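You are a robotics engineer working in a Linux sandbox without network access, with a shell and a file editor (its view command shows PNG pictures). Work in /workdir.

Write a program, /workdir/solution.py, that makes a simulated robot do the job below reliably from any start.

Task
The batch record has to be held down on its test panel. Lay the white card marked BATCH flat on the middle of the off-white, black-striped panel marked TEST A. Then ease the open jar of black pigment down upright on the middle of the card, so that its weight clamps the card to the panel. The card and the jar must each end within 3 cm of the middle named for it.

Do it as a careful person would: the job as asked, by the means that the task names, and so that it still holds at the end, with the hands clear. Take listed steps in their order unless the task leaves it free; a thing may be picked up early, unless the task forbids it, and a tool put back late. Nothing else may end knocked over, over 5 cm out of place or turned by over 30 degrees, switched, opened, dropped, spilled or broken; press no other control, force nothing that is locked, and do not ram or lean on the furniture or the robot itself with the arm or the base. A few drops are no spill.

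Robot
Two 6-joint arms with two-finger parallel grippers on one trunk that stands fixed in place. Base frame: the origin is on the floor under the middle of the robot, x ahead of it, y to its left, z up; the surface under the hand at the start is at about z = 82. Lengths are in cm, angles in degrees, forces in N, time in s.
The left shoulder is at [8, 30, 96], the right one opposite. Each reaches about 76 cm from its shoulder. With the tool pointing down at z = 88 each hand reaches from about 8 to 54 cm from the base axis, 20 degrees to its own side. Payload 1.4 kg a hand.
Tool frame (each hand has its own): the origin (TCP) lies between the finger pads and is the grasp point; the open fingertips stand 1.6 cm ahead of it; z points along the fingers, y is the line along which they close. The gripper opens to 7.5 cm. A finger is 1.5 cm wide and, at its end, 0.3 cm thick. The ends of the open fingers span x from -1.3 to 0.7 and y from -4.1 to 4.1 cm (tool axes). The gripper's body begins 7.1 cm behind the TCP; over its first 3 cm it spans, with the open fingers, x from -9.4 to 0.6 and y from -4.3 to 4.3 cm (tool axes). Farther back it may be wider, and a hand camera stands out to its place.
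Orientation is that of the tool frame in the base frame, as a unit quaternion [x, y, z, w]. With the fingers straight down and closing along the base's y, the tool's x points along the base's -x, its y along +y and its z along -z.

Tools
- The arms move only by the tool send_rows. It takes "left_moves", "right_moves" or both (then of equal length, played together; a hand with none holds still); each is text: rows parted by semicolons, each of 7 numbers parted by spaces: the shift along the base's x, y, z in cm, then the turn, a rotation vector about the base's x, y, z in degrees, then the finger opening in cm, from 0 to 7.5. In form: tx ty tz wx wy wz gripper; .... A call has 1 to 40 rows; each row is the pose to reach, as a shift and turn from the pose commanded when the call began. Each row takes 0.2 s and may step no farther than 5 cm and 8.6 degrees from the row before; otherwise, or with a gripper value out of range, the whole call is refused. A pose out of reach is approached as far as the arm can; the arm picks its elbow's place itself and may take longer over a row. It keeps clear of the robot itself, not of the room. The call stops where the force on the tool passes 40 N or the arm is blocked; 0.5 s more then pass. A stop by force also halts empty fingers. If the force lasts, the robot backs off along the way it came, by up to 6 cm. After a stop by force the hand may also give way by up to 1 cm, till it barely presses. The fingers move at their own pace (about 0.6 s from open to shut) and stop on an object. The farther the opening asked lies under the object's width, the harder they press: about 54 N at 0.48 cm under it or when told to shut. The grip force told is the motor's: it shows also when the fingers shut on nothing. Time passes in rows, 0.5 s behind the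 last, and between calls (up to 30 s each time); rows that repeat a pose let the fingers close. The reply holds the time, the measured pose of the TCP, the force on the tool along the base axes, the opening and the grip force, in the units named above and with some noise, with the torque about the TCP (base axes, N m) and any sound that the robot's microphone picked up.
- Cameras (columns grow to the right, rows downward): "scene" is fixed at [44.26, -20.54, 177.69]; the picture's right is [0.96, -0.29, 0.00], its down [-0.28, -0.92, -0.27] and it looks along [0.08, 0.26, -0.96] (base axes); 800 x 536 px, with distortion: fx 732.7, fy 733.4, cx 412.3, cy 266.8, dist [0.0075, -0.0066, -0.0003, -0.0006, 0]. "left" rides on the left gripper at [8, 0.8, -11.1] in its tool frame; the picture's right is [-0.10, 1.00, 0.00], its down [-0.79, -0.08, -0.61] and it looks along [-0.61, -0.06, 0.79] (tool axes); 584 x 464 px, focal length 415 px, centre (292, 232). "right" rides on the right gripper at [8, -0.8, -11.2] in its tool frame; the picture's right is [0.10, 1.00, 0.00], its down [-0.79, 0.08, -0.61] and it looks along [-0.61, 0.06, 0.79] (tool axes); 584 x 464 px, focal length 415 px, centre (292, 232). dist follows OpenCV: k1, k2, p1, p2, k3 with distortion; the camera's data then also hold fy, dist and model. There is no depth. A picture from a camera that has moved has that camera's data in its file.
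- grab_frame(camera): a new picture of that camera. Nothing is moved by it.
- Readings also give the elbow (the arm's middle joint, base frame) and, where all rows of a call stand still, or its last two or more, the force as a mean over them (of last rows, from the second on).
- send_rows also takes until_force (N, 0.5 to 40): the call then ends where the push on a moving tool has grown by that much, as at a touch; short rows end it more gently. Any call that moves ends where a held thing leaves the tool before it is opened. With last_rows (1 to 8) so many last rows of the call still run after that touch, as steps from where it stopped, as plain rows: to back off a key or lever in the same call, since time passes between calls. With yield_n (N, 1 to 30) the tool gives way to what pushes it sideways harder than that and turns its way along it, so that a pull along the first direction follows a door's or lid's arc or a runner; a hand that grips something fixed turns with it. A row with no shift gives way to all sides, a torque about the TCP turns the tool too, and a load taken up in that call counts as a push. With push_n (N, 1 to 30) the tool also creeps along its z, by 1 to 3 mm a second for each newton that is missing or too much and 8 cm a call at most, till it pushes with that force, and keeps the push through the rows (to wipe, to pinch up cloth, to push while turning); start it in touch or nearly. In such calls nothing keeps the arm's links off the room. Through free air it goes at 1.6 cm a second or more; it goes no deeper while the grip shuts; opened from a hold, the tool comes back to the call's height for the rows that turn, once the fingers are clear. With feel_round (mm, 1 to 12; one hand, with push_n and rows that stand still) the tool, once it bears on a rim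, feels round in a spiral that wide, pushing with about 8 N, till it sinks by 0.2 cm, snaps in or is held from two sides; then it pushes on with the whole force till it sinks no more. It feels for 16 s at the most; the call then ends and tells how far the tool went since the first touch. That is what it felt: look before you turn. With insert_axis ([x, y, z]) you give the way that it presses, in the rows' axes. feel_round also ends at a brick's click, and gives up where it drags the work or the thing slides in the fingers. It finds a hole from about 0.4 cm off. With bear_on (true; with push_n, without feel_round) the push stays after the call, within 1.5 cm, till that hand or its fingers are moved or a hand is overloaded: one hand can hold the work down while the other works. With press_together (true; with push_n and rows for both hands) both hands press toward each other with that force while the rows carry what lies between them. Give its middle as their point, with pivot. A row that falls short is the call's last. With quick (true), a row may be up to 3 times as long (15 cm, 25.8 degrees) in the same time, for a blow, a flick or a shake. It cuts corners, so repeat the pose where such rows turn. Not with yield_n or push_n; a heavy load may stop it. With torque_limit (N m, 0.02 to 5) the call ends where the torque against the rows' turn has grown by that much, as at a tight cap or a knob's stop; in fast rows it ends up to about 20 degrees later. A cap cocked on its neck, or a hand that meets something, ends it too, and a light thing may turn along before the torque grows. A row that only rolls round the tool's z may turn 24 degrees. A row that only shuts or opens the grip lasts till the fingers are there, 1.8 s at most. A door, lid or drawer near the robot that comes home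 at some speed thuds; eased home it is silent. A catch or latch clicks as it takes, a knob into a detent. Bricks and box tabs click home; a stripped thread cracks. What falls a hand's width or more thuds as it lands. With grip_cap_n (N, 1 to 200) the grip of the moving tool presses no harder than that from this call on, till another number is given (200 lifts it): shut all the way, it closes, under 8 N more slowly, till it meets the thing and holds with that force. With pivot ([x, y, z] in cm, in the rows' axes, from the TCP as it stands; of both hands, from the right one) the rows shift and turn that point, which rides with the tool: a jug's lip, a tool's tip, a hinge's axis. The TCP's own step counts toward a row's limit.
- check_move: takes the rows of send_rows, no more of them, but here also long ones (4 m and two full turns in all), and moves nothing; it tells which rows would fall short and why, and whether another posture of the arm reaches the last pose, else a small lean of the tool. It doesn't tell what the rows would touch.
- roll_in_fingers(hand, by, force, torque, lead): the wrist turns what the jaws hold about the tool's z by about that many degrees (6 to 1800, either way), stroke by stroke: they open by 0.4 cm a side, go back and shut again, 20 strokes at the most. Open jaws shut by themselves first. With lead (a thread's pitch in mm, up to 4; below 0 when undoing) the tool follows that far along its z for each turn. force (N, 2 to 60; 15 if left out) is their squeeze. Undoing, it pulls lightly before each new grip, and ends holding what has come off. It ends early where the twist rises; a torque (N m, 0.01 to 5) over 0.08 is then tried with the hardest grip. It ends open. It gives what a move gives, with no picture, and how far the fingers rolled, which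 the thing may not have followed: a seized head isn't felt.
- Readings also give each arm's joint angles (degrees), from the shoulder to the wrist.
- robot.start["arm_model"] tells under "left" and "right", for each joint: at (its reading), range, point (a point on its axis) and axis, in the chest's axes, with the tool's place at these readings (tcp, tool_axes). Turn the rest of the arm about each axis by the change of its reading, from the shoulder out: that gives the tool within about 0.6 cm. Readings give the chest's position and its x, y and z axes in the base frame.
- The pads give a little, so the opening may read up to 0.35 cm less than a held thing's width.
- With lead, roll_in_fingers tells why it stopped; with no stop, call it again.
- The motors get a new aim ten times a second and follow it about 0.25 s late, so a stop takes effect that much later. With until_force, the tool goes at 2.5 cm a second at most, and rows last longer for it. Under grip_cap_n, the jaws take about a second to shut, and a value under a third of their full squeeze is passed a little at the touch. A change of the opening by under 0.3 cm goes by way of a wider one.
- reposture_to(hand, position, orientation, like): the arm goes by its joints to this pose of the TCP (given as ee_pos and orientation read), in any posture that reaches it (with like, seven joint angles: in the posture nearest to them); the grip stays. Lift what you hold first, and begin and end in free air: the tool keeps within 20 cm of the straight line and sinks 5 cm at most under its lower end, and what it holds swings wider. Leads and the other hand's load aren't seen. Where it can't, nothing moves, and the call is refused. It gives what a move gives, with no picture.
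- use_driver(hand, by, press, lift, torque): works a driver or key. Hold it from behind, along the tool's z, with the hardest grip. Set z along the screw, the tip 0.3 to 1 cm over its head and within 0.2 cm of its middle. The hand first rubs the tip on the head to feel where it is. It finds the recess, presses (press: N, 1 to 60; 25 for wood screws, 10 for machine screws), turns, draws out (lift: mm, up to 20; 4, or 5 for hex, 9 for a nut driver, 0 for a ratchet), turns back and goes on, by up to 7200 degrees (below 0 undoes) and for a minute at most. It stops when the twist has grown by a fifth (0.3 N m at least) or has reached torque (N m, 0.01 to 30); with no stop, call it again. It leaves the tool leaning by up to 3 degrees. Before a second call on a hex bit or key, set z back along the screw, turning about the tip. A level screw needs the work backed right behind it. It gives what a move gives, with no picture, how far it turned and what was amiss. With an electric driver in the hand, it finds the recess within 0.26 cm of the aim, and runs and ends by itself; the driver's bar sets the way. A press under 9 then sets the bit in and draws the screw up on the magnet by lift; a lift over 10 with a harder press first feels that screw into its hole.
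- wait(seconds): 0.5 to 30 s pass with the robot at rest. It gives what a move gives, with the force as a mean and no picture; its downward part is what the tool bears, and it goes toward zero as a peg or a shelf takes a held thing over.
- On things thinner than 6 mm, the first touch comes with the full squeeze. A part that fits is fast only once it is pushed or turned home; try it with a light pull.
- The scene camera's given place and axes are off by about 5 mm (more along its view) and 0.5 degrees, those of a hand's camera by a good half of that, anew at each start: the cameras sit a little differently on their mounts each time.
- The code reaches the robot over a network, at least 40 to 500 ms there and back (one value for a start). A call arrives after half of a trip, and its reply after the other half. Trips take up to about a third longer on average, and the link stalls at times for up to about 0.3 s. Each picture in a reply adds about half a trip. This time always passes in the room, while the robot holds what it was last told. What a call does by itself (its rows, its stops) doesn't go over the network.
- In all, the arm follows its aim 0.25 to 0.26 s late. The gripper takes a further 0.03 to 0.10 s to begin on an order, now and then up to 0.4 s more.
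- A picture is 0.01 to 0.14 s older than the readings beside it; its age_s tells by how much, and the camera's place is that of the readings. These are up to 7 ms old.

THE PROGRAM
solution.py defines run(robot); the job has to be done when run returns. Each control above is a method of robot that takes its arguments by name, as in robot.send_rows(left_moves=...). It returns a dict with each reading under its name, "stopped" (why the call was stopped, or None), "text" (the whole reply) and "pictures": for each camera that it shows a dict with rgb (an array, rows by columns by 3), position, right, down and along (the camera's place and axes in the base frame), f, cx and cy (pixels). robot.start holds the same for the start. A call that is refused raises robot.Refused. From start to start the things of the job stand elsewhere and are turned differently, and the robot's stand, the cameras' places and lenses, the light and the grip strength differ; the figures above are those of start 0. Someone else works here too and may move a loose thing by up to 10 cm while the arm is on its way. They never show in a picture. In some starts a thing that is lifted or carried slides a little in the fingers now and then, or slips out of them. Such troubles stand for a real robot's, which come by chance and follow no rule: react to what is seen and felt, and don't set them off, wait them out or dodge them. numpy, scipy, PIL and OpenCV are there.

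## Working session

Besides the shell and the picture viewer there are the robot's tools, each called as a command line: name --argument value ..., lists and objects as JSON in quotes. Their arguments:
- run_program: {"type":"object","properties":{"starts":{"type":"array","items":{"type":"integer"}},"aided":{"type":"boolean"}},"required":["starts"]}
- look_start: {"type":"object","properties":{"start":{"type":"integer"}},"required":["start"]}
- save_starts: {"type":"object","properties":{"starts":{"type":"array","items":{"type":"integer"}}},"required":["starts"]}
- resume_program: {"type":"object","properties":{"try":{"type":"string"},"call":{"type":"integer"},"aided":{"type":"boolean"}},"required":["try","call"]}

Start 0 reads:
time_s: 0.0
left_ee_pos: [39.95, 30.06, 88.56]
left_orientation: [0.002, 1.0, 0.003, 0.005]
left_wrist_force: [-0.2, 0.2, 0.2]
left_wrist_torque: [-0.02, -0.01, 0.0]
left_finger_gap: 7.49
left_finger_force: 0.0
left_joint angles: [0.1, 26.7, 0.0, 93.1, 59.5, 90.4, -0.2]
left_elbow: [19.79, 30.02, 119.61]
right_ee_pos: [39.34, -30.16, 88.48]
right_orientation: [-0.001, 1.0, 0.001, -0.007]
right_wrist_force: [0.0, -1.3, 0.8]
right_wrist_torque: [-0.01, 0.0, 0.01]
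right_finger_gap: 7.49
right_finger_force: 0.0
right_joint angles: [-0.3, 26.7, 0.0, 93.5, 60.5, 89.9, -0.3]
right_elbow: [19.91, -30.09, 119.59]
chest position: [-0.02, 0.01, 96.02]
chest axes: [[1.0, 0.0, 0.0], [0.0, 1.0, 0.0], [0.0, 0.0, 1.0]]
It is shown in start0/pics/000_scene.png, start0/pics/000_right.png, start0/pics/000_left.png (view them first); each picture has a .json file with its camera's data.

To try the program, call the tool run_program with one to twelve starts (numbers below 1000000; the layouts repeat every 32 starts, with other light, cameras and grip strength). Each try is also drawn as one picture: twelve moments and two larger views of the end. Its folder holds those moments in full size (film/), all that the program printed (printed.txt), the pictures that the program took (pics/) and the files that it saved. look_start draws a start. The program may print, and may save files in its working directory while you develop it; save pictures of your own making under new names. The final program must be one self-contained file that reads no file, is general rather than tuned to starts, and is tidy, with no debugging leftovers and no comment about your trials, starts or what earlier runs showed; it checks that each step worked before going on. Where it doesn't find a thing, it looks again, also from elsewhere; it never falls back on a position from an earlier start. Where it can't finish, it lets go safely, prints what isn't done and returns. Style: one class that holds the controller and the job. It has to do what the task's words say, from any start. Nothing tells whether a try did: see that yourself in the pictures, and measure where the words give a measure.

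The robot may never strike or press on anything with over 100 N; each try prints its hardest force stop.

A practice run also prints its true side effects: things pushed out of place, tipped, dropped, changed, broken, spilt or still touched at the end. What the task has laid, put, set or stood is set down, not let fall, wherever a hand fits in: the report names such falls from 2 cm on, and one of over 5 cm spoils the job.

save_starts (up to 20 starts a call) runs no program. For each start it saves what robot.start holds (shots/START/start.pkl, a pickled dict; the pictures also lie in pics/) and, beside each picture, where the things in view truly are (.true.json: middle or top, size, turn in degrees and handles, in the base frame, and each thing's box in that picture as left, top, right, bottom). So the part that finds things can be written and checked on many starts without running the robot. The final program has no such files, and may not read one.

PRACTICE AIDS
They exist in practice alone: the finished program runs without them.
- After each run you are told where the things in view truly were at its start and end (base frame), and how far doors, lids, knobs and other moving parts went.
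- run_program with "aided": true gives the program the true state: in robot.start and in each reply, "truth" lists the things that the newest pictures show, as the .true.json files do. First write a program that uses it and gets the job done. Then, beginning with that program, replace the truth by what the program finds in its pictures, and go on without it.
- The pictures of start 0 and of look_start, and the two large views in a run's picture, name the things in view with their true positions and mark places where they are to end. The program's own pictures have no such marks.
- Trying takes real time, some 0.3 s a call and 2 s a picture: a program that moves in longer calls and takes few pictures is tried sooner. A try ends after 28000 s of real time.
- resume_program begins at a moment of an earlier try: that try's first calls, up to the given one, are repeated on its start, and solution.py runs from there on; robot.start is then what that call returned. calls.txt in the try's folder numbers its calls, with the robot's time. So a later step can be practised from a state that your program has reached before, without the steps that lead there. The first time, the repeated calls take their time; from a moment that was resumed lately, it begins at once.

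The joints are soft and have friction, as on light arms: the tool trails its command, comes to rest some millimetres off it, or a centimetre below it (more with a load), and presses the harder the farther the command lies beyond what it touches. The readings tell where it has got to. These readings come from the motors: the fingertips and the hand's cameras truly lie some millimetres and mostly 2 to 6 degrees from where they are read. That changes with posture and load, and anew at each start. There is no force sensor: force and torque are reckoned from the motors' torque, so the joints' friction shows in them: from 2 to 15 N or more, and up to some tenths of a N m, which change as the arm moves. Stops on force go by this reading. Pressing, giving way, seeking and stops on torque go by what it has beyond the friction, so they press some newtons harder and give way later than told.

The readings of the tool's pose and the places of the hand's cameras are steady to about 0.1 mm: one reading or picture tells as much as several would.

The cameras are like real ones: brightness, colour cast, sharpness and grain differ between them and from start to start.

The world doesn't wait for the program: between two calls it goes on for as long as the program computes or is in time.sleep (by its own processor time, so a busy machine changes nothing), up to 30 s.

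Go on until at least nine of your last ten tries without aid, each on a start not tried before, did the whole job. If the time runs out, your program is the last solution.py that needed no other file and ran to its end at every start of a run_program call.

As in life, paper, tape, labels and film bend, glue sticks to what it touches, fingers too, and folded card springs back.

```bash
cd /workdir; ls -laR . | head -50; cat start0/pics/*.json; nproc; python3 -c "import cv2, scipy, numpy; print(cv2.__version__, scipy.__version__, numpy.__version__)"
```

```text
.:
total 16
drwxr-xr-x  4 agent agent 4096 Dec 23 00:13 .
drwxr-xr-x 22 root  root  4096 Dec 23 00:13 ..
drwxr-xr-x  2 agent agent 4096 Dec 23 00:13 pics
drwxr-xr-x  3 agent agent 4096 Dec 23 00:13 start0

./pics:
total 8
drwxr-xr-x 2 agent agent 4096 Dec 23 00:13 .
drwxr-xr-x 4 agent agent 4096 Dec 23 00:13 ..

./start0:
total 12
drwxr-xr-x 3 agent agent 4096 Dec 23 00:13 .
drwxr-xr-x 4 agent agent 4096 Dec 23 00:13 ..
drwxr-xr-x 2 agent agent 4096 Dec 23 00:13 pics

./start0/pics:
total 1360
drwxr-xr-x 2 agent agent   4096 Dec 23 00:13 .
drwxr-xr-x 3 agent agent   4096 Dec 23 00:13 ..
-rw-r--r-- 1 agent agent    195 Jan  1  1970 000_left.json
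-rw-r--r-- 1 agent agent 312709 Jan  1  1970 000_left.png
-rw-r--r-- 1 agent agent    196 Jan  1  1970 000_right.json
-rw-r--r-- 1 agent agent 340601 Jan  1  1970 000_right.png
-rw-r--r-- 1 agent agent    275 Jan  1  1970 000_scene.json
-rw-r--r-- 1 agent agent 708869 Jan  1  1970 000_scene.png
{"position": [31.79, 30.78, 99.58], "right": [0.1031, 0.9946, 0.0091], "down": [0.7792, -0.0865, 0.6207], "along": [0.6181, -0.0568, -0.784], "f": 414.8, "cx": 292.0, "cy": 232.0, "age_s": 0.106}{"position": [31.48, -30.96, 99.78], "right": [-0.0983, 0.9951, 0.0046], "down": [0.7948, 0.0757, 0.6022], "along": [0.5988, 0.0628, -0.7984], "f": 414.8, "cx": 292.0, "cy": 232.0, "age_s": 0.103}{"position": [44.26, -20.54, 177.69], "right": [0.9556, -0.2948, 0.0], "down": [-0.2838, -0.92, -0.2704], "along": [0.0797, 0.2584, -0.9627], "f": 732.7, "cx": 412.3, "cy": 266.8, "fy": 733.4, "dist": [0.0075, -0.0066, -0.0003, -0.0006, 0], "model": "radial", "age_s": 0.095}2
4.12.0 1.16.1 2.3.5
```

View /workdir/start0/pics/000_scene.png

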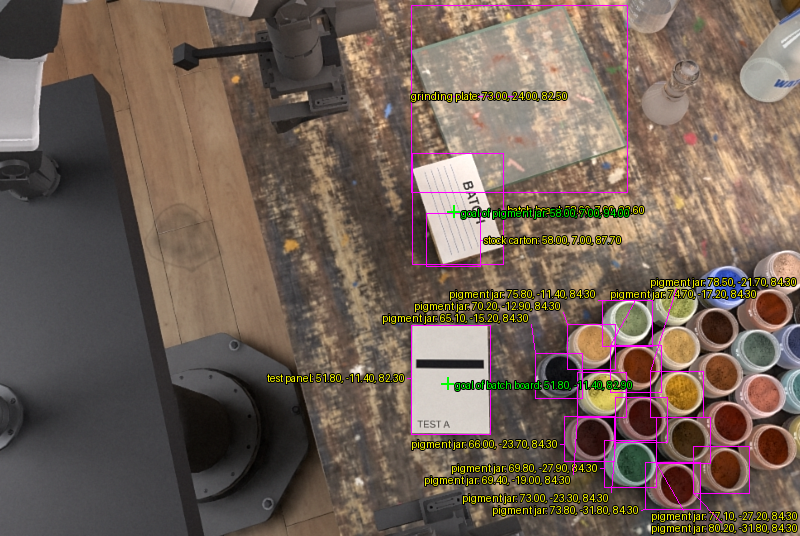

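View /workdir/start0/pics/000_right.png

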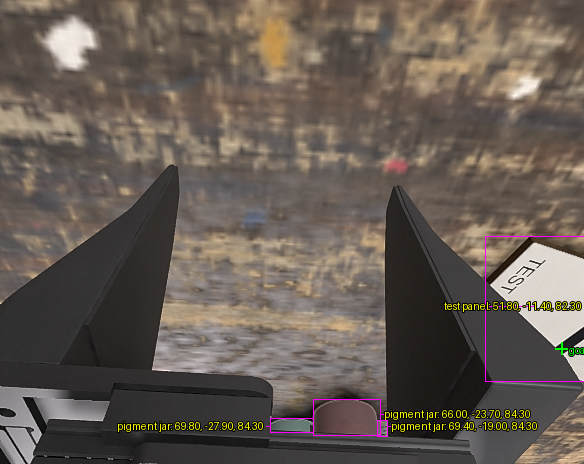

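View /workdir/start0/pics/000_left.png

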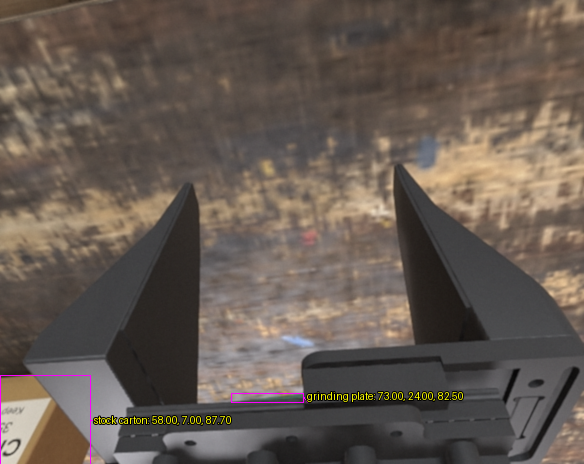

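save_starts --starts '[0,1,2,3,4,5,6,7,8,9,10,11,12,13,14,15,16,17,18,19]'

```text
shots/0: start.pkl, pics/000_scene.true.json, pics/000_right.true.json, pics/000_left.true.json
shots/1: start.pkl, pics/000_scene.true.json, pics/000_right.true.json, pics/000_left.true.json
shots/2: start.pkl, pics/000_scene.true.json, pics/000_right.true.json, pics/000_left.true.json
shots/3: start.pkl, pics/000_scene.true.json, pics/000_right.true.json, pics/000_left.true.json
shots/4: start.pkl, pics/000_scene.true.json, pics/000_right.true.json, pics/000_left.true.json
shots/5: start.pkl, pics/000_scene.true.json, pics/000_right.true.json, pics/000_left.true.json
shots/6: start.pkl, pics/000_scene.true.json, pics/000_right.true.json, pics/000_left.true.json
shots/7: start.pkl, pics/000_scene.true.json, pics/000_right.true.json, pics/000_left.true.json
shots/8: start.pkl, pics/000_scene.true.json, pics/000_right.true.json, pics/000_left.true.json
shots/9: start.pkl, pics/000_scene.true.json, pics/000_right.true.json, pics/000_left.true.json
shots/10: start.pkl, pics/000_scene.true.json, pics/000_right.true.json, pics/000_left.true.json
shots/11: start.pkl, pics/000_scene.true.json, pics/000_right.true.json, pics/000_left.true.json
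shots/12: start.pkl, pics/000_scene.true.json, pics/000_right.true.json, pics/000_left.true.json
shots/13: start.pkl, pics/000_scene.true.json, pics/000_right.true.json, pics/000_left.true.json
shots/14: start.pkl, pics/000_scene.true.json, pics/000_right.true.json, pics/000_left.true.json
shots/15: start.pkl, pics/000_scene.true.json, pics/000_right.true.json, pics/000_left.true.json
shots/16: start.pkl, pics/000_scene.true.json, pics/000_right.true.json, pics/000_left.true.json
shots/17: start.pkl, pics/000_scene.true.json, pics/000_right.true.json, pics/000_left.true.json
shots/18: start.pkl, pics/000_scene.true.json, pics/000_right.true.json, pics/000_left.true.json
shots/19: start.pkl, pics/000_scene.true.json, pics/000_right.true.json, pics/000_left.true.json
```

```bash
cd /workdir; ls -R shots/0; cat shots/0/pics/000_scene.true.json; python3 -c "
import pickle,numpy as np
d=pickle.load(open('shots/0/start.pkl','rb'))
for k,v in d.items():
    if k=='pictures':
        for c,p in v.items():
            print(c,{a:(b if a!='rgb' else b.shape) for a,b in p.items()})
    else: print(k,repr(v))
"
```

```text
shots/0:
pics
start.pkl

shots/0/pics:
000_left.json
000_left.png
000_left.true.json
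000_right.json
000_right.png
000_right.true.json
000_scene.json
000_scene.png
000_scene.true.json
{"time_s": 0.0, "things": [{"name": "batch board", "centre": [58.0, 7.0, 93.6], "size": [12.7, 7.6, 0.2], "yaw": -90.0, "tilt": 0, "foot_top_z": [93.5, 93.7], "box": [412, 153, 503, 264]}, {"name": "test panel", "centre": [51.8, -11.4, 82.3], "size": [10.0, 14.0, 0.6], "yaw": -17.0, "tilt": 0, "foot_top_z": [82.0, 82.6], "box": [411, 325, 490, 434]}, {"name": "pigment jar", "centre": [65.1, -15.2, 84.3], "size": [5.5, 5.5, 4.7], "yaw": -35.0, "tilt": 0, "foot_top_z": [82.0, 86.7], "box": [535, 353, 582, 398]}, {"name": "pigment jar", "centre": [66.0, -23.7, 84.3], "size": [5.5, 5.5, 4.7], "yaw": 85.0, "tilt": 0, "foot_top_z": [82.0, 86.7], "box": [564, 416, 614, 461]}, {"name": "stock carton", "centre": [58.0, 7.0, 87.7], "size": [7.5, 5.5, 11.5], "yaw": -90.0, "tilt": 0, "foot_top_z": [82.0, 93.5], "box": [426, 213, 480, 266]}, {"name": "pigment jar", "centre": [69.8, -27.9, 84.3], "size": [5.5, 5.5, 4.7], "yaw": 170.0, "tilt": 0, "foot_top_z": [82.0, 86.7], "box": [604, 440, 656, 487]}, {"name": "pigment jar", "centre": [69.4, -19.0, 84.3], "size": [5.5, 5.5, 4.7], "yaw": -70.0, "tilt": 0, "foot_top_z": [82.0, 86.7], "box": [577, 372, 626, 417]}, {"name": "grinding plate", "centre": [73.0, 24.0, 82.5], "size": [24.0, 24.0, 1.0], "yaw": -88.0, "tilt": 0, "foot_top_z": [82.0, 83.0], "box": [411, 5, 627, 192]}, {"name": "pigment jar", "centre": [73.0, -23.3, 84.3], "size": [5.5, 5.5, 4.7], "yaw": -110.0, "tilt": 0, "foot_top_z": [82.0, 86.7], "box": [615, 397, 667, 442]}, {"name": "pigment jar", "centre": [73.8, -31.8, 84.3], "size": [5.5, 5.5, 4.7], "yaw": -50.0, "tilt": 0, "foot_top_z": [82.0, 86.7], "box": [645, 462, 700, 509]}, {"name": "pigment jar", "centre": [70.2, -12.9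, 84.3], "size": [5.5, 5.5, 4.7], "yaw": -170.0, "tilt": 0, "foot_top_z": [82.0, 86.7], "box": [567, 324, 615, 369]}, {"name": "pigment jar", "centre": [74.7, -17.2, 84.3], "size": [5.5, 5.5, 4.7], "yaw": -80.0, "tilt": 0, "foot_top_z": [82.0, 86.7], "box": [610, 345, 661, 392]}, {"name": "pigment jar", "centre": [77.1, -27.2, 84.3], "size": [5.5, 5.5, 4.7], "yaw": -70.0, "tilt": 0, "foot_top_z": [82.0, 86.7], "box": [656, 417, 710, 463]}, {"name": "pigment jar", "centre": [78.5, -21.7, 84.3], "size": [5.5, 5.5, 4.7], "yaw": -150.0, "tilt": 0, "foot_top_z": [82.0, 86.7], "box": [650, 371, 703, 417]}, {"name": "pigment jar", "centre": [80.2, -31.8, 84.3], "size": [5.5, 5.5, 4.7], "yaw": 10.0, "tilt": 0, "foot_top_z": [82.0, 86.7], "box": [693, 446, 749, 493]}, {"name": "pigment jar", "centre": [75.8, -11.4, 84.3], "size": [5.5, 5.5, 4.7], "yaw": 170.0, "tilt": 0, "foot_top_z": [82.0, 86.7], "box": [602, 300, 652, 346]}]}stopped None
text 'time_s: 0.0\nleft_ee_pos: [39.95, 30.06, 88.56]\nleft_orientation: [0.002, 1.0, 0.003, 0.005]\nleft_wrist_force: [-0.2, 0.2, 0.2]\nleft_wrist_torque: [-0.02, -0.01, 0.0]\nleft_finger_gap: 7.49\nleft_finger_force: 0.0\nleft_joint angles: [0.1, 26.7, 0.0, 93.1, 59.5, 90.4, -0.2]\nleft_elbow: [19.79, 30.02, 119.61]\nright_ee_pos: [39.34, -30.16, 88.48]\nright_orientation: [-0.001, 1.0, 0.001, -0.007]\nright_wrist_force: [0.0, -1.3, 0.8]\nright_wrist_torque: [-0.01, 0.0, 0.01]\nright_finger_gap: 7.49\nright_finger_force: 0.0\nright_joint angles: [-0.3, 26.7, 0.0, 93.5, 60.5, 89.9, -0.3]\nright_elbow: [19.91, -30.09, 119.59]\nchest position: [-0.02, 0.01, 96.02]\nchest axes: [[1.0, 0.0, 0.0], [0.0, 1.0, 0.0], [0.0, 0.0, 1.0]]'
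time_s 0.0
left_ee_pos [39.95, 30.06, 88.56]
left_orientation [0.002, 1.0, 0.003, 0.005]
left_wrist_force [-0.2, 0.2, 0.2]
left_wrist_torque [-0.02, -0.01, 0.0]
left_finger_gap 7.49
left_finger_force 0.0
left_joint angles [0.1, 26.7, 0.0, 93.1, 59.5, 90.4, -0.2]
left_elbow [19.79, 30.02, 119.61]
right_ee_pos [39.34, -30.16, 88.48]
right_orientation [-0.001, 1.0, 0.001, -0.007]
right_wrist_force [0.0, -1.3, 0.8]
right_wrist_torque [-0.01, 0.0, 0.01]
right_finger_gap 7.49
right_finger_force 0.0
right_joint angles [-0.3, 26.7, 0.0, 93.5, 60.5, 89.9, -0.3]
right_elbow [19.91, -30.09, 119.59]
chest position [-0.02, 0.01, 96.02]
chest axes [[1.0, 0.0, 0.0], [0.0, 1.0, 0.0], [0.0, 0.0, 1.0]]
scene {'position': array([ 44.26, -20.54, 177.69]), 'right': array([ 0.9556, -0.2948,  0.    ]), 'down': array([-0.2838, -0.92  , -0.2704]), 'along': array([ 0.0797,  0.2584, -0.9627]), 'f': 732.7, 'cx': 412.3, 'cy': 266.8, 'fy': 733.4, 'dist': array([ 0.0075, -0.0066, -0.0003, -0.0006,  0.    ]), 'model': 'radial', 'age_s': 0.095, 'rgb': (536, 800, 3)}
right {'position': array([ 31.48, -30.96,  99.78]), 'right': array([-0.0983,  0.9951,  0.0046]), 'down': array([0.7948, 0.0757, 0.6022]), 'along': array([ 0.5988,  0.0628, -0.7984]), 'f': 414.8, 'cx': 292.0, 'cy': 232.0, 'age_s': 0.103, 'rgb': (464, 584, 3)}
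left {'position': array([31.79, 30.78, 99.58]), 'right': array([0.1031, 0.9946, 0.0091]), 'down': array([ 0.7792, -0.0865,  0.6207]), 'along': array([ 0.6181, -0.0568, -0.784 ]), 'f': 414.8, 'cx': 292.0, 'cy': 232.0, 'age_s': 0.106, 'rgb': (464, 584, 3)}
arm_model {'left': {'at': [0.09, 26.66, 0.0, 93.14, 59.55, 90.38, -0.19], 'range': [[-148.0, 173.0], [-88.0, 118.0], [0.0, 0.0], [2.0, 175.0], [-88.0, 88.0], [2.0, 178.0], [-118.0, 118.0]], 'point': [[6.0, 30.0, -4.09], [8.0, 29.99, 0.0], [8.0, 29.99, 0.0], [19.85, 29.97, 23.59], [44.09, 29.94, 16.62], [48.12, 29.93, 9.27], [44.21, 29.96, 5.69]], 'axis': [[0.0, 0.0, -1.0], [0.0016, 1.0, 0.0], [0.0, 0.0, 0.0], [0.0016, 1.0, 0.0], [0.0016, 1.0, 0.0], [0.9999, -0.0016, 0.0113], [-0.0113, -0.0066, 0.9999]], 'slides': [False, False, False, False, False, False, False], 'tcp': [39.96, 30.07, -7.46], 'tool_axes': [[-0.9999, 0.005, -0.0113], [0.0049, 1.0, 0.0067], [0.0113, 0.0066, -0.9999]]}, 'right': {'at': [-0.25, 26.71, 0.0, 93.51, 60.55, 89.91, -0.32], 'range': [[-148.0, 173.0], [-88.0, 118.0], [0.0, 0.0], [2.0, 175.0], [-88.0, 88.0], [2.0, 178.0], [-118.0, 118.0]], 'point': [[6.0, -30.0, -4.09], [8.0, -30.01, 0.0], [8.0, -30.01, 0.0], [19.87, -30.06, 23.58], [44.06, -30.17, 16.43], [47.91, -30.19, 8.98], [43.91, -30.16, 5.51]], 'axis': [[0.0, 0.0, 1.0], [0.0044, 1.0, 0.0], [0.0, 0.0, 0.0], [0.0044, 1.0, 0.0], [0.0044, 1.0, 0.0], [-0.9999, 0.0044, 0.0135], [-0.0135, 0.0016, -0.9999]], 'slides': [False, False, False, False, False, False, False], 'tcp': [39.33, -30.15, -7.53], 'tool_axes': [[-0.9999, -0.0011, 0.0135], [-0.001, 1.0, 0.0016], [-0.0135, 0.0016, -0.9999]]}}
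```

save_starts --starts '[20,21]'

```text
shots/20: start.pkl, pics/000_scene.true.json, pics/000_right.true.json, pics/000_left.true.json
shots/21: start.pkl, pics/000_scene.true.json, pics/000_right.true.json, pics/000_left.true.json
```

```bash
cd /workdir; mkdir -p dev; cat > dev/summ.py <<'E'
import pickle,json,glob,numpy as np,cv2
S=sorted(int(p.split('/')[1]) for p in glob.glob('shots/*'))
for s in S:
    d=pickle.load(open(f'shots/{s}/start.pkl','rb'))
    t=json.load(open(f'shots/{s}/pics/000_scene.true.json'))['things']
    c=d['pictures']['scene']
    print(s,'cam',c['position'],c['along'],c['f'],c['rgb'].shape,'L',d['left_ee_pos'],'R',d['right_ee_pos'],d['chest position'])
    seen=0
    for o in t:
        if o['name']=='pigment jar':
            seen+=1
            if seen>1: continue
        print('    ',o['name'],o['centre'],o['size'],o['yaw'],o['foot_top_z'])
E
python3 dev/summ.py
python3 -c "
import cv2,numpy as np
for k in range(5):
    ims=[cv2.imread(f'shots/{s}/pics/000_scene.png') for s in range(4*k,4*k+4)]
    ims=[cv2.resize(i,(800,536)) for i in ims]
    cv2.imwrite(f'dev/m{k}.jpg',np.vstack([np.hstack(ims[:2]),np.hstack(ims[2:])]))
"
```

```text
0 cam [ 44.26 -20.54 177.69] [ 0.0797  0.2584 -0.9627] 732.7 (536, 800, 3) L [39.95, 30.06, 88.56] R [39.34, -30.16, 88.48] [-0.02, 0.01, 96.02]
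     batch board [58.0, 7.0, 93.6] [12.7, 7.6, 0.2] -90.0 [93.5, 93.7]
     test panel [51.8, -11.4, 82.3] [10.0, 14.0, 0.6] -17.0 [82.0, 82.6]
     pigment jar [65.1, -15.2, 84.3] [5.5, 5.5, 4.7] -35.0 [82.0, 86.7]
     stock carton [58.0, 7.0, 87.7] [7.5, 5.5, 11.5] -90.0 [82.0, 93.5]
     grinding plate [73.0, 24.0, 82.5] [24.0, 24.0, 1.0] -88.0 [82.0, 83.0]
1 cam [  8.49   6.42 181.18] [ 0.4044 -0.1774 -0.8972] 732.7 (536, 800, 3) L [39.73, 30.17, 88.55] R [39.79, -30.26, 88.44] [0.01, -0.01, 96.01]
     batch board [53.0, 7.0, 93.6] [12.7, 7.6, 0.2] -90.0 [93.5, 93.7]
     test panel [40.7, -33.2, 82.3] [10.0, 14.0, 0.6] 149.0 [82.0, 82.6]
     pigment jar [60.1, -15.2, 84.3] [5.5, 5.5, 4.7] -35.0 [82.0, 86.7]Traceback (most recent call last):
  File "/workdir/dev/summ.py", line 13, in <module>
    print('    ',o['name'],o['centre'],o['size'],o['yaw'],o['foot_top_z'])
                                       ~^^^^^^^^
KeyError: 'size'
```

```bash
cd /workdir; sed -i "s/print('    ',o\['name'\].*/print('    ',{k:v for k,v in o.items() if k not in ('box','tilt')})/" dev/summ.py; python3 dev/summ.py | grep -v grinding | sed "s/'//g" | cut -c1-170
```

```text
0 cam [ 44.26 -20.54 177.69] [ 0.0797  0.2584 -0.9627] 732.7 (536, 800, 3) L [39.95, 30.06, 88.56] R [39.34, -30.16, 88.48] [-0.02, 0.01, 96.02]
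     {name: batch board, centre: [58.0, 7.0, 93.6], size: [12.7, 7.6, 0.2], yaw: -90.0, foot_top_z: [93.5, 93.7]}
     {name: test panel, centre: [51.8, -11.4, 82.3], size: [10.0, 14.0, 0.6], yaw: -17.0, foot_top_z: [82.0, 82.6]}
     {name: pigment jar, centre: [65.1, -15.2, 84.3], size: [5.5, 5.5, 4.7], yaw: -35.0, foot_top_z: [82.0, 86.7]}
     {name: stock carton, centre: [58.0, 7.0, 87.7], size: [7.5, 5.5, 11.5], yaw: -90.0, foot_top_z: [82.0, 93.5]}
1 cam [  8.49   6.42 181.18] [ 0.4044 -0.1774 -0.8972] 732.7 (536, 800, 3) L [39.73, 30.17, 88.55] R [39.79, -30.26, 88.44] [0.01, -0.01, 96.01]
     {name: batch board, centre: [53.0, 7.0, 93.6], size: [12.7, 7.6, 0.2], yaw: -90.0, foot_top_z: [93.5, 93.7]}
     {name: test panel, centre: [40.7, -33.2, 82.3], size: [10.0, 14.0, 0.6], yaw: 149.0, foot_top_z: [82.0, 82.6]}
     {name: pigment jar, centre: [60.1, -15.2, 84.3], size: [5.5, 5.5, 4.7], yaw: -35.0, foot_top_z: [82.0, 86.7]}
     {name: lid drawer, centre: [51.0, 30.0, 70.3], handles: [[29.0, 30.0, 72.4]], moves: slides, axis: [-1.0, 0.0, 0.0], now: 0.0, shut_open: [0.0, 36.0]}
     {name: stock carton, centre: [53.0, 7.0, 87.7], size: [7.5, 5.5, 11.5], yaw: -90.0, foot_top_z: [82.0, 93.5]}
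2 cam [ 30.88  -7.36 184.98] [ 0.1771  0.0403 -0.9834] 500.4 (536, 800, 3) L [39.78, 30.15, 88.57] R [39.79, -29.98, 88.43] [0.0, 0.0, 96.0]
     {name: batch board, centre: [58.0, 7.0, 93.6], size: [12.7, 7.6, 0.2], yaw: -90.0, foot_top_z: [93.5, 93.7]}
     {name: test panel, centre: [41.7, -30.4, 82.3], size: [10.0, 14.0, 0.6], yaw: -70.0, foot_top_z: [82.0, 82.6]}
     {name: pigment jar, centre: [65.1, -15.2, 84.3], size: [5.5, 5.5, 4.7], yaw: -35.0, foot_top_z: [82.0, 86.7]}
     {name: stock carton, centre: [58.0, 7.0, 87.7], size: [7.5, 5.5, 11.5], yaw: -90.0, foot_top_z: [82.0, 93.5]}
     {name: test panel, centre: [68.5, 57.0, 82.3], size: [10.0, 14.0, 0.6], yaw: -94.0, foot_top_z: [82.0, 82.6]}
3 cam [ 34.05  11.61 178.2 ] [ 0.0777 -0.1626 -0.9836] 609.8 (536, 800, 3) L [39.95, 30.01, 88.56] R [39.6, -30.27, 88.43] [0.0, 0.0, 95.99]
     {name: batch board, centre: [53.0, 7.0, 93.6], size: [12.7, 7.6, 0.2], yaw: -90.0, foot_top_z: [93.5, 93.7]}
     {name: test panel, centre: [46.5, -6.9, 82.3], size: [10.0, 14.0, 0.6], yaw: -108.0, foot_top_z: [82.0, 82.6]}
     {name: pigment jar, centre: [60.1, -15.2, 84.3], size: [5.5, 5.5, 4.7], yaw: -35.0, foot_top_z: [82.0, 86.7]}
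     {name: stock carton, centre: [53.0, 7.0, 87.7], size: [7.5, 5.5, 11.5], yaw: -90.0, foot_top_z: [82.0, 93.5]}
     {name: test panel, centre: [63.5, 57.0, 82.3], size: [10.0, 14.0, 0.6], yaw: -94.0, foot_top_z: [82.0, 82.6]}
4 cam [ 17.76  -4.25 177.6 ] [ 0.3146  0.0522 -0.9478] 667.3 (536, 800, 3) L [39.86, 29.7, 88.47] R [39.48, -29.95, 88.42] [0.0, -0.01, 95.99]
     {name: batch board, centre: [58.0, 7.0, 93.6], size: [12.7, 7.6, 0.2], yaw: -90.0, foot_top_z: [93.5, 93.7]}
     {name: test panel, centre: [42.3, 4.3, 82.3], size: [10.0, 14.0, 0.6], yaw: -3.0, foot_top_z: [82.0, 82.6]}
     {name: pigment jar, centre: [65.1, -15.2, 84.3], size: [5.5, 5.5, 4.7], yaw: -35.0, foot_top_z: [82.0, 86.7]}
     {name: lid drawer, centre: [56.0, 30.0, 70.3], handles: [[34.0, 30.0, 72.4]], moves: slides, axis: [-1.0, 0.0, 0.0], now: 0.0, shut_open: [0.0, 36.0]}
     {name: stock carton, centre: [58.0, 7.0, 87.7], size: [7.5, 5.5, 11.5], yaw: -90.0, foot_top_z: [82.0, 93.5]}
     {name: test panel, centre: [68.5, 57.0, 82.3], size: [10.0, 14.0, 0.6], yaw: -94.0, foot_top_z: [82.0, 82.6]}
5 cam [ 25.2   -8.84 181.33] [ 0.2349  0.0709 -0.9694] 621.9 (536, 800, 3) L [39.71, 29.94, 88.54] R [39.74, -30.04, 88.47] [-0.0, 0.01, 96.0]
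     {name: batch board, centre: [63.0, 2.0, 93.6], size: [12.7, 7.6, 0.2], yaw: -90.0, foot_top_z: [93.5, 93.7]}
     {name: test panel, centre: [46.4, -22.4, 82.3], size: [10.0, 14.0, 0.6], yaw: 79.0, foot_top_z: [82.0, 82.6]}
     {name: pigment jar, centre: [70.1, -20.2, 84.3], size: [5.5, 5.5, 4.7], yaw: -35.0, foot_top_z: [82.0, 86.7]}
     {name: lid drawer, centre: [61.0, 25.0, 70.3], handles: [[39.0, 25.0, 72.4]], moves: slides, axis: [-1.0, 0.0, 0.0], now: 0.0, shut_open: [0.0, 36.0]}
     {name: stock carton, centre: [63.0, 2.0, 87.7], size: [7.5, 5.5, 11.5], yaw: -90.0, foot_top_z: [82.0, 93.5]}
     {name: test panel, centre: [73.5, 52.0, 82.3], size: [10.0, 14.0, 0.6], yaw: -94.0, foot_top_z: [82.0, 82.6]}
6 cam [ 15.97  14.42 175.41] [ 0.3283 -0.2466 -0.9118] 653.5 (536, 800, 3) L [39.7, 29.96, 88.55] R [39.79, -29.95, 88.41] [0.01, -0.01, 96.0]
     {name: batch board, centre: [58.0, 12.0, 93.6], size: [12.7, 7.6, 0.2], yaw: -90.0, foot_top_z: [93.5, 93.7]}
     {name: test panel, centre: [43.8, -22.6, 82.3], size: [10.0, 14.0, 0.6], yaw: -81.0, foot_top_z: [82.0, 82.6]}
     {name: pigment jar, centre: [65.1, -10.2, 84.3], size: [5.5, 5.5, 4.7], yaw: -35.0, foot_top_z: [82.0, 86.7]}
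     {name: lid drawer, centre: [56.0, 35.0, 70.3], handles: [[34.0, 35.0, 72.4]], moves: slides, axis: [-1.0, 0.0, 0.0], now: 0.0, shut_open: [0.0, 36.0]}
     {name: stock carton, centre: [58.0, 12.0, 87.7], size: [7.5, 5.5, 11.5], yaw: -90.0, foot_top_z: [82.0, 93.5]}
     {name: kitchen scale tare button, centre: [62.6, -62.0, 83.9], handles: [[62.6, -62.0, 84.1]], moves: slides, axis: [0.0, 0.0, -1.0], now: -0.0, shut_open: [0.0, 0.2
7 cam [ 35.13  -7.27 179.69] [ 0.1487  0.0821 -0.9855] 461.5 (536, 800, 3) L [39.7, 30.03, 88.55] R [39.8, -29.95, 88.41] [0.0, -0.01, 95.99]
     {name: batch board, centre: [58.0, 12.0, 93.6], size: [12.7, 7.6, 0.2], yaw: -90.0, foot_top_z: [93.5, 93.7]}
     {name: test panel, centre: [40.2, -12.4, 82.3], size: [10.0, 14.0, 0.6], yaw: 29.0, foot_top_z: [82.0, 82.6]}
     {name: pigment jar, centre: [65.1, -10.2, 84.3], size: [5.5, 5.5, 4.7], yaw: -35.0, foot_top_z: [82.0, 86.7]}
     {name: stock carton, centre: [58.0, 12.0, 87.7], size: [7.5, 5.5, 11.5], yaw: -90.0, foot_top_z: [82.0, 93.5]}
     {name: kitchen scale tare button, centre: [62.6, -62.0, 83.9], handles: [[62.6, -62.0, 84.1]], moves: slides, axis: [0.0, 0.0, -1.0], now: -0.0, shut_open: [0.0, 0.2
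8 cam [ 32.72  21.01 175.95] [ 0.1917 -0.3157 -0.9293] 732.7 (536, 800, 3) L [39.43, 30.28, 88.94] R [39.83, -29.96, 88.46] [0.02, -0.0, 95.99]
     {name: batch board, centre: [58.0, 12.0, 93.6], size: [12.7, 7.6, 0.2], yaw: -90.0, foot_top_z: [93.5, 93.7]}
     {name: test panel, centre: [50.6, -7.0, 82.3], size: [10.0, 14.0, 0.6], yaw: -44.0, foot_top_z: [82.0, 82.6]}
     {name: pigment jar, centre: [65.1, -10.2, 84.3], size: [5.5, 5.5, 4.7], yaw: -35.0, foot_top_z: [82.0, 86.7]}
     {name: stock carton, centre: [58.0, 12.0, 87.7], size: [7.5, 5.5, 11.5], yaw: -90.0, foot_top_z: [82.0, 93.5]}
     {name: kitchen scale, centre: [71.5, -57.0, 82.9], size: [17.0, 22.0, 1.8], yaw: -93.0, foot_top_z: [82.0, 83.8]}
9 cam [ 19.63  14.01 175.84] [ 0.3039 -0.245  -0.9207] 606.6 (536, 800, 3) L [39.67, 30.27, 88.49] R [39.7, -30.16, 88.42] [-0.01, -0.02, 96.0]
     {name: batch board, centre: [58.0, 7.0, 93.6], size: [12.7, 7.6, 0.2], yaw: -90.0, foot_top_z: [93.5, 93.7]}
     {name: test panel, centre: [44.5, -17.3, 82.3], size: [10.0, 14.0, 0.6], yaw: -15.0, foot_top_z: [82.0, 82.6]}
     {name: pigment jar, centre: [65.1, -15.2, 84.3], size: [5.5, 5.5, 4.7], yaw: -35.0, foot_top_z: [82.0, 86.7]}
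     {name: lid drawer, centre: [56.0, 30.0, 70.3], handles: [[34.0, 30.0, 72.4]], moves: slides, axis: [-1.0, 0.0, 0.0], now: 0.0, shut_open: [0.0, 36.0]}
     {name: stock carton, centre: [58.0, 7.0, 87.7], size: [7.5, 5.5, 11.5], yaw: -90.0, foot_top_z: [82.0, 93.5]}
     {name: test panel, centre: [68.5, 57.0, 82.3], size: [10.0, 14.0, 0.6], yaw: -94.0, foot_top_z: [82.0, 82.6]}
10 cam [ 27.14  11.31 181.83] [ 0.1725 -0.2181 -0.9606] 570.8 (536, 800, 3) L [39.61, 30.31, 88.61] R [39.82, -30.08, 88.45] [-0.01, -0.0, 96.0]
     {name: batch board, centre: [58.0, 2.0, 93.6], size: [12.7, 7.6, 0.2], yaw: -90.0, foot_top_z: [93.5, 93.7]}
     {name: test panel, centre: [49.9, -26.6, 82.3], size: [10.0, 14.0, 0.6], yaw: 164.0, foot_top_z: [82.0, 82.6]}
     {name: pigment jar, centre: [65.1, -20.2, 84.3], size: [5.5, 5.5, 4.7], yaw: -35.0, foot_top_z: [82.0, 86.7]}
     {name: stock carton, centre: [58.0, 2.0, 87.7], size: [7.5, 5.5, 11.5], yaw: -90.0, foot_top_z: [82.0, 93.5]}
     {name: test panel, centre: [68.5, 52.0, 82.3], size: [10.0, 14.0, 0.6], yaw: -94.0, foot_top_z: [82.0, 82.6]}
11 cam [ 22.93 -10.96 175.63] [ 0.3125  0.1484 -0.9382] 732.7 (536, 800, 3) L [39.72, 30.03, 88.59] R [39.76, -30.1, 88.47] [-0.01, 0.01, 96.01]
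     {name: batch board, centre: [58.0, 7.0, 93.6], size: [12.7, 7.6, 0.2], yaw: -90.0, foot_top_z: [93.5, 93.7]}
     {name: test panel, centre: [48.2, 10.5, 82.3], size: [10.0, 14.0, 0.6], yaw: 180.0, foot_top_z: [82.0, 82.6]}
     {name: pigment jar, centre: [65.1, -15.2, 84.3], size: [5.5, 5.5, 4.7], yaw: -35.0, foot_top_z: [82.0, 86.7]}
     {name: lid drawer, centre: [56.0, 30.0, 70.3], handles: [[34.0, 30.0, 72.4]], moves: slides, axis: [-1.0, 0.0, 0.0], now: 0.0, shut_open: [0.0, 36.0]}
     {name: stock carton, centre: [58.0, 7.0, 87.7], size: [7.5, 5.5, 11.5], yaw: -90.0, foot_top_z: [82.0, 93.5]}
     {name: test panel, centre: [68.5, 57.0, 82.3], size: [10.0, 14.0, 0.6], yaw: -94.0, foot_top_z: [82.0, 82.6]}
12 cam [ 65.61  -4.72 184.35] [-0.2511 -0.0476 -0.9668] 732.7 (536, 800, 3) L [39.76, 30.22, 88.46] R [39.81, -30.29, 88.37] [0.01, 0.01, 96.01]
     {name: batch board, centre: [58.0, 7.0, 93.6], size: [12.7, 7.6, 0.2], yaw: -90.0, foot_top_z: [93.5, 93.7]}
     {name: test panel, centre: [48.6, -31.6, 82.3], size: [10.0, 14.0, 0.6], yaw: 83.0, foot_top_z: [82.0, 82.6]}
     {name: pigment jar, centre: [65.1, -15.2, 84.3], size: [5.5, 5.5, 4.7], yaw: -35.0, foot_top_z: [82.0, 86.7]}
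     {name: stock carton, centre: [58.0, 7.0, 87.7], size: [7.5, 5.5, 11.5], yaw: -90.0, foot_top_z: [82.0, 93.5]}
13 cam [ 37.36  11.02 178.96] [ 0.048  -0.1868 -0.9812] 732.7 (536, 800, 3) L [39.67, 29.9, 89.32] R [39.7, -30.31, 88.44] [-0.0, 0.02, 96.0]
     {name: batch board, centre: [58.0, 12.0, 93.6], size: [12.7, 7.6, 0.2], yaw: -90.0, foot_top_z: [93.5, 93.7]}
     {name: test panel, centre: [40.7, -8.1, 82.3], size: [10.0, 14.0, 0.6], yaw: 23.0, foot_top_z: [82.0, 82.6]}
     {name: pigment jar, centre: [65.1, -10.2, 84.3], size: [5.5, 5.5, 4.7], yaw: -35.0, foot_top_z: [82.0, 86.7]}
     {name: stock carton, centre: [58.0, 12.0, 87.7], size: [7.5, 5.5, 11.5], yaw: -90.0, foot_top_z: [82.0, 93.5]}
14 cam [ 67.75 -14.51 183.4 ] [-0.287   0.1059 -0.9521] 717.6 (536, 800, 3) L [39.8, 30.12, 88.51] R [39.75, -30.23, 88.44] [0.01, 0.02, 96.01]
     {name: batch board, centre: [53.0, 7.0, 93.6], size: [12.7, 7.6, 0.2], yaw: -90.0, foot_top_z: [93.5, 93.7]}
     {name: test panel, centre: [47.0, -30.1, 82.3], size: [10.0, 14.0, 0.6], yaw: -130.0, foot_top_z: [82.0, 82.6]}
     {name: pigment jar, centre: [60.1, -15.2, 84.3], size: [5.5, 5.5, 4.7], yaw: -35.0, foot_top_z: [82.0, 86.7]}
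     {name: stock carton, centre: [53.0, 7.0, 87.7], size: [7.5, 5.5, 11.5], yaw: -90.0, foot_top_z: [82.0, 93.5]}
     {name: test panel, centre: [63.5, 57.0, 82.3], size: [10.0, 14.0, 0.6], yaw: -94.0, foot_top_z: [82.0, 82.6]}
15 cam [ 25.7   -0.38 177.26] [ 0.2626  0.007  -0.9649] 564.6 (536, 800, 3) L [39.85, 30.09, 88.63] R [39.75, -30.08, 88.48] [-0.0, 0.01, 95.99]
     {name: batch board, centre: [63.0, 22.0, 93.6], size: [12.7, 7.6, 0.2], yaw: -90.0, foot_top_z: [93.5, 93.7]}
     {name: test panel, centre: [44.2, -14.6, 82.3], size: [10.0, 14.0, 0.6], yaw: 149.0, foot_top_z: [82.0, 82.6]}
     {name: pigment jar, centre: [70.1, -0.2, 84.3], size: [5.5, 5.5, 4.7], yaw: -35.0, foot_top_z: [82.0, 86.7]}
     {name: stock carton, centre: [63.0, 22.0, 87.7], size: [7.5, 5.5, 11.5], yaw: -90.0, foot_top_z: [82.0, 93.5]}
     {name: lid drawer, centre: [61.0, 45.0, 70.3], handles: [[39.0, 45.0, 72.4]], moves: slides, axis: [-1.0, 0.0, 0.0], now: 0.0, shut_open: [0.0, 36.0]}
     {name: kitchen scale tare button, centre: [67.6, -52.0, 83.9], handles: [[67.6, -52.0, 84.1]], moves: slides, axis: [0.0, 0.0, -1.0], now: -0.0, shut_open: [0.0, 0.2
     {name: kitchen scale, centre: [76.5, -47.0, 82.9], size: [17.0, 22.0, 1.8], yaw: -93.0, foot_top_z: [82.0, 83.8]}
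16 cam [ 60.52  11.39 178.24] [-0.2649 -0.2316 -0.9361] 732.7 (536, 800, 3) L [39.82, 30.19, 88.6] R [39.95, -29.99, 88.46] [-0.0, -0.01, 96.01]
     {name: batch board, centre: [53.0, 7.0, 93.6], size: [12.7, 7.6, 0.2], yaw: -90.0, foot_top_z: [93.5, 93.7]}
     {name: test panel, centre: [40.4, -20.0, 82.3], size: [10.0, 14.0, 0.6], yaw: -26.0, foot_top_z: [82.0, 82.6]}
     {name: pigment jar, centre: [60.1, -15.2, 84.3], size: [5.5, 5.5, 4.7], yaw: -35.0, foot_top_z: [82.0, 86.7]}
     {name: stock carton, centre: [53.0, 7.0, 87.7], size: [7.5, 5.5, 11.5], yaw: -90.0, foot_top_z: [82.0, 93.5]}
     {name: test panel, centre: [63.5, 57.0, 82.3], size: [10.0, 14.0, 0.6], yaw: -94.0, foot_top_z: [82.0, 82.6]}
17 cam [ 57.8  -18.05 183.1 ] [-0.0998  0.1045 -0.9895] 682.3 (536, 800, 3) L [39.79, 30.11, 88.63] R [39.83, -30.07, 88.46] [-0.01, 0.0, 95.98]
     {name: batch board, centre: [63.0, 2.0, 93.6], size: [12.7, 7.6, 0.2], yaw: -90.0, foot_top_z: [93.5, 93.7]}
     {name: test panel, centre: [57.0, -27.0, 82.3], size: [10.0, 14.0, 0.6], yaw: 84.0, foot_top_z: [82.0, 82.6]}
     {name: pigment jar, centre: [70.1, -20.2, 84.3], size: [5.5, 5.5, 4.7], yaw: -35.0, foot_top_z: [82.0, 86.7]}
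     {name: lid drawer, centre: [61.0, 25.0, 70.3], handles: [[39.0, 25.0, 72.4]], moves: slides, axis: [-1.0, 0.0, 0.0], now: 0.0, shut_open: [0.0, 36.0]}
     {name: stock carton, centre: [63.0, 2.0, 87.7], size: [7.5, 5.5, 11.5], yaw: -90.0, foot_top_z: [82.0, 93.5]}
     {name: test panel, centre: [73.5, 52.0, 82.3], size: [10.0, 14.0, 0.6], yaw: -94.0, foot_top_z: [82.0, 82.6]}
18 cam [ 21.14  -7.3  178.4 ] [ 0.2779  0.091  -0.9563] 633.7 (536, 800, 3) L [39.66, 30.04, 88.5] R [39.66, -30.0, 88.45] [-0.02, -0.01, 96.0]
     {name: batch board, centre: [58.0, 12.0, 93.6], size: [12.7, 7.6, 0.2], yaw: -90.0, foot_top_z: [93.5, 93.7]}
     {name: test panel, centre: [47.7, -20.6, 82.3], size: [10.0, 14.0, 0.6], yaw: 125.0, foot_top_z: [82.0, 82.6]}
     {name: pigment jar, centre: [65.1, -10.2, 84.3], size: [5.5, 5.5, 4.7], yaw: -35.0, foot_top_z: [82.0, 86.7]}
     {name: lid drawer, centre: [56.0, 35.0, 70.3], handles: [[34.0, 35.0, 72.4]], moves: slides, axis: [-1.0, 0.0, 0.0], now: 0.0, shut_open: [0.0, 36.0]}
     {name: stock carton, centre: [58.0, 12.0, 87.7], size: [7.5, 5.5, 11.5], yaw: -90.0, foot_top_z: [82.0, 93.5]}
19 cam [ 58.57 -16.86 183.97] [-0.1589  0.1251 -0.9793] 641.7 (536, 800, 3) L [39.82, 30.01, 88.54] R [39.77, -29.97, 88.44] [-0.02, -0.02, 96.0]
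     {name: batch board, centre: [58.0, 12.0, 93.6], size: [12.7, 7.6, 0.2], yaw: -90.0, foot_top_z: [93.5, 93.7]}
     {name: test panel, centre: [50.7, -26.8, 82.3], size: [10.0, 14.0, 0.6], yaw: 56.0, foot_top_z: [82.0, 82.6]}
     {name: pigment jar, centre: [65.1, -10.2, 84.3], size: [5.5, 5.5, 4.7], yaw: -35.0, foot_top_z: [82.0, 86.7]}
     {name: stock carton, centre: [58.0, 12.0, 87.7], size: [7.5, 5.5, 11.5], yaw: -90.0, foot_top_z: [82.0, 93.5]}
20 cam [ 19.31   6.39 181.83] [ 0.3016 -0.192  -0.9339] 643.4 (536, 800, 3) L [39.33, 30.11, 88.94] R [39.48, -30.3, 88.47] [-0.02, 0.01, 96.01]
     {name: batch board, centre: [58.0, 2.0, 93.6], size: [12.7, 7.6, 0.2], yaw: -90.0, foot_top_z: [93.5, 93.7]}
     {name: test panel, centre: [40.2, -29.1, 82.3], size: [10.0, 14.0, 0.6], yaw: 25.0, foot_top_z: [82.0, 82.6]}
     {name: pigment jar, centre: [65.1, -20.2, 84.3], size: [5.5, 5.5, 4.7], yaw: -35.0, foot_top_z: [82.0, 86.7]}
     {name: lid drawer, centre: [56.0, 25.0, 70.3], handles: [[34.0, 25.0, 72.4]], moves: slides, axis: [-1.0, 0.0, 0.0], now: 0.0, shut_open: [0.0, 36.0]}
     {name: stock carton, centre: [58.0, 2.0, 87.7], size: [7.5, 5.5, 11.5], yaw: -90.0, foot_top_z: [82.0, 93.5]}
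     {name: test panel, centre: [68.5, 52.0, 82.3], size: [10.0, 14.0, 0.6], yaw: -94.0, foot_top_z: [82.0, 82.6]}
21 cam [ 17.81   1.36 178.83] [ 0.3734 -0.0229 -0.9274] 732.7 (536, 800, 3) L [39.82, 29.93, 88.53] R [39.75, -30.29, 88.42] [-0.0, -0.01, 95.99]
     {name: batch board, centre: [58.0, 2.0, 93.6], size: [12.7, 7.6, 0.2], yaw: -90.0, foot_top_z: [93.5, 93.7]}
     {name: test panel, centre: [48.9, -22.7, 82.3], size: [10.0, 14.0, 0.6], yaw: 138.0, foot_top_z: [82.0, 82.6]}
     {name: pigment jar, centre: [65.1, -20.2, 84.3], size: [5.5, 5.5, 4.7], yaw: -35.0, foot_top_z: [82.0, 86.7]}
     {name: lid drawer, centre: [56.0, 25.0, 70.3], handles: [[34.0, 25.0, 72.4]], moves: slides, axis: [-1.0, 0.0, 0.0], now: 0.0, shut_open: [0.0, 36.0]}
     {name: stock carton, centre: [58.0, 2.0, 87.7], size: [7.5, 5.5, 11.5], yaw: -90.0, foot_top_z: [82.0, 93.5]}
     {name: test panel, centre: [68.5, 52.0, 82.3], size: [10.0, 14.0, 0.6], yaw: -94.0, foot_top_z: [82.0, 82.6]}
```

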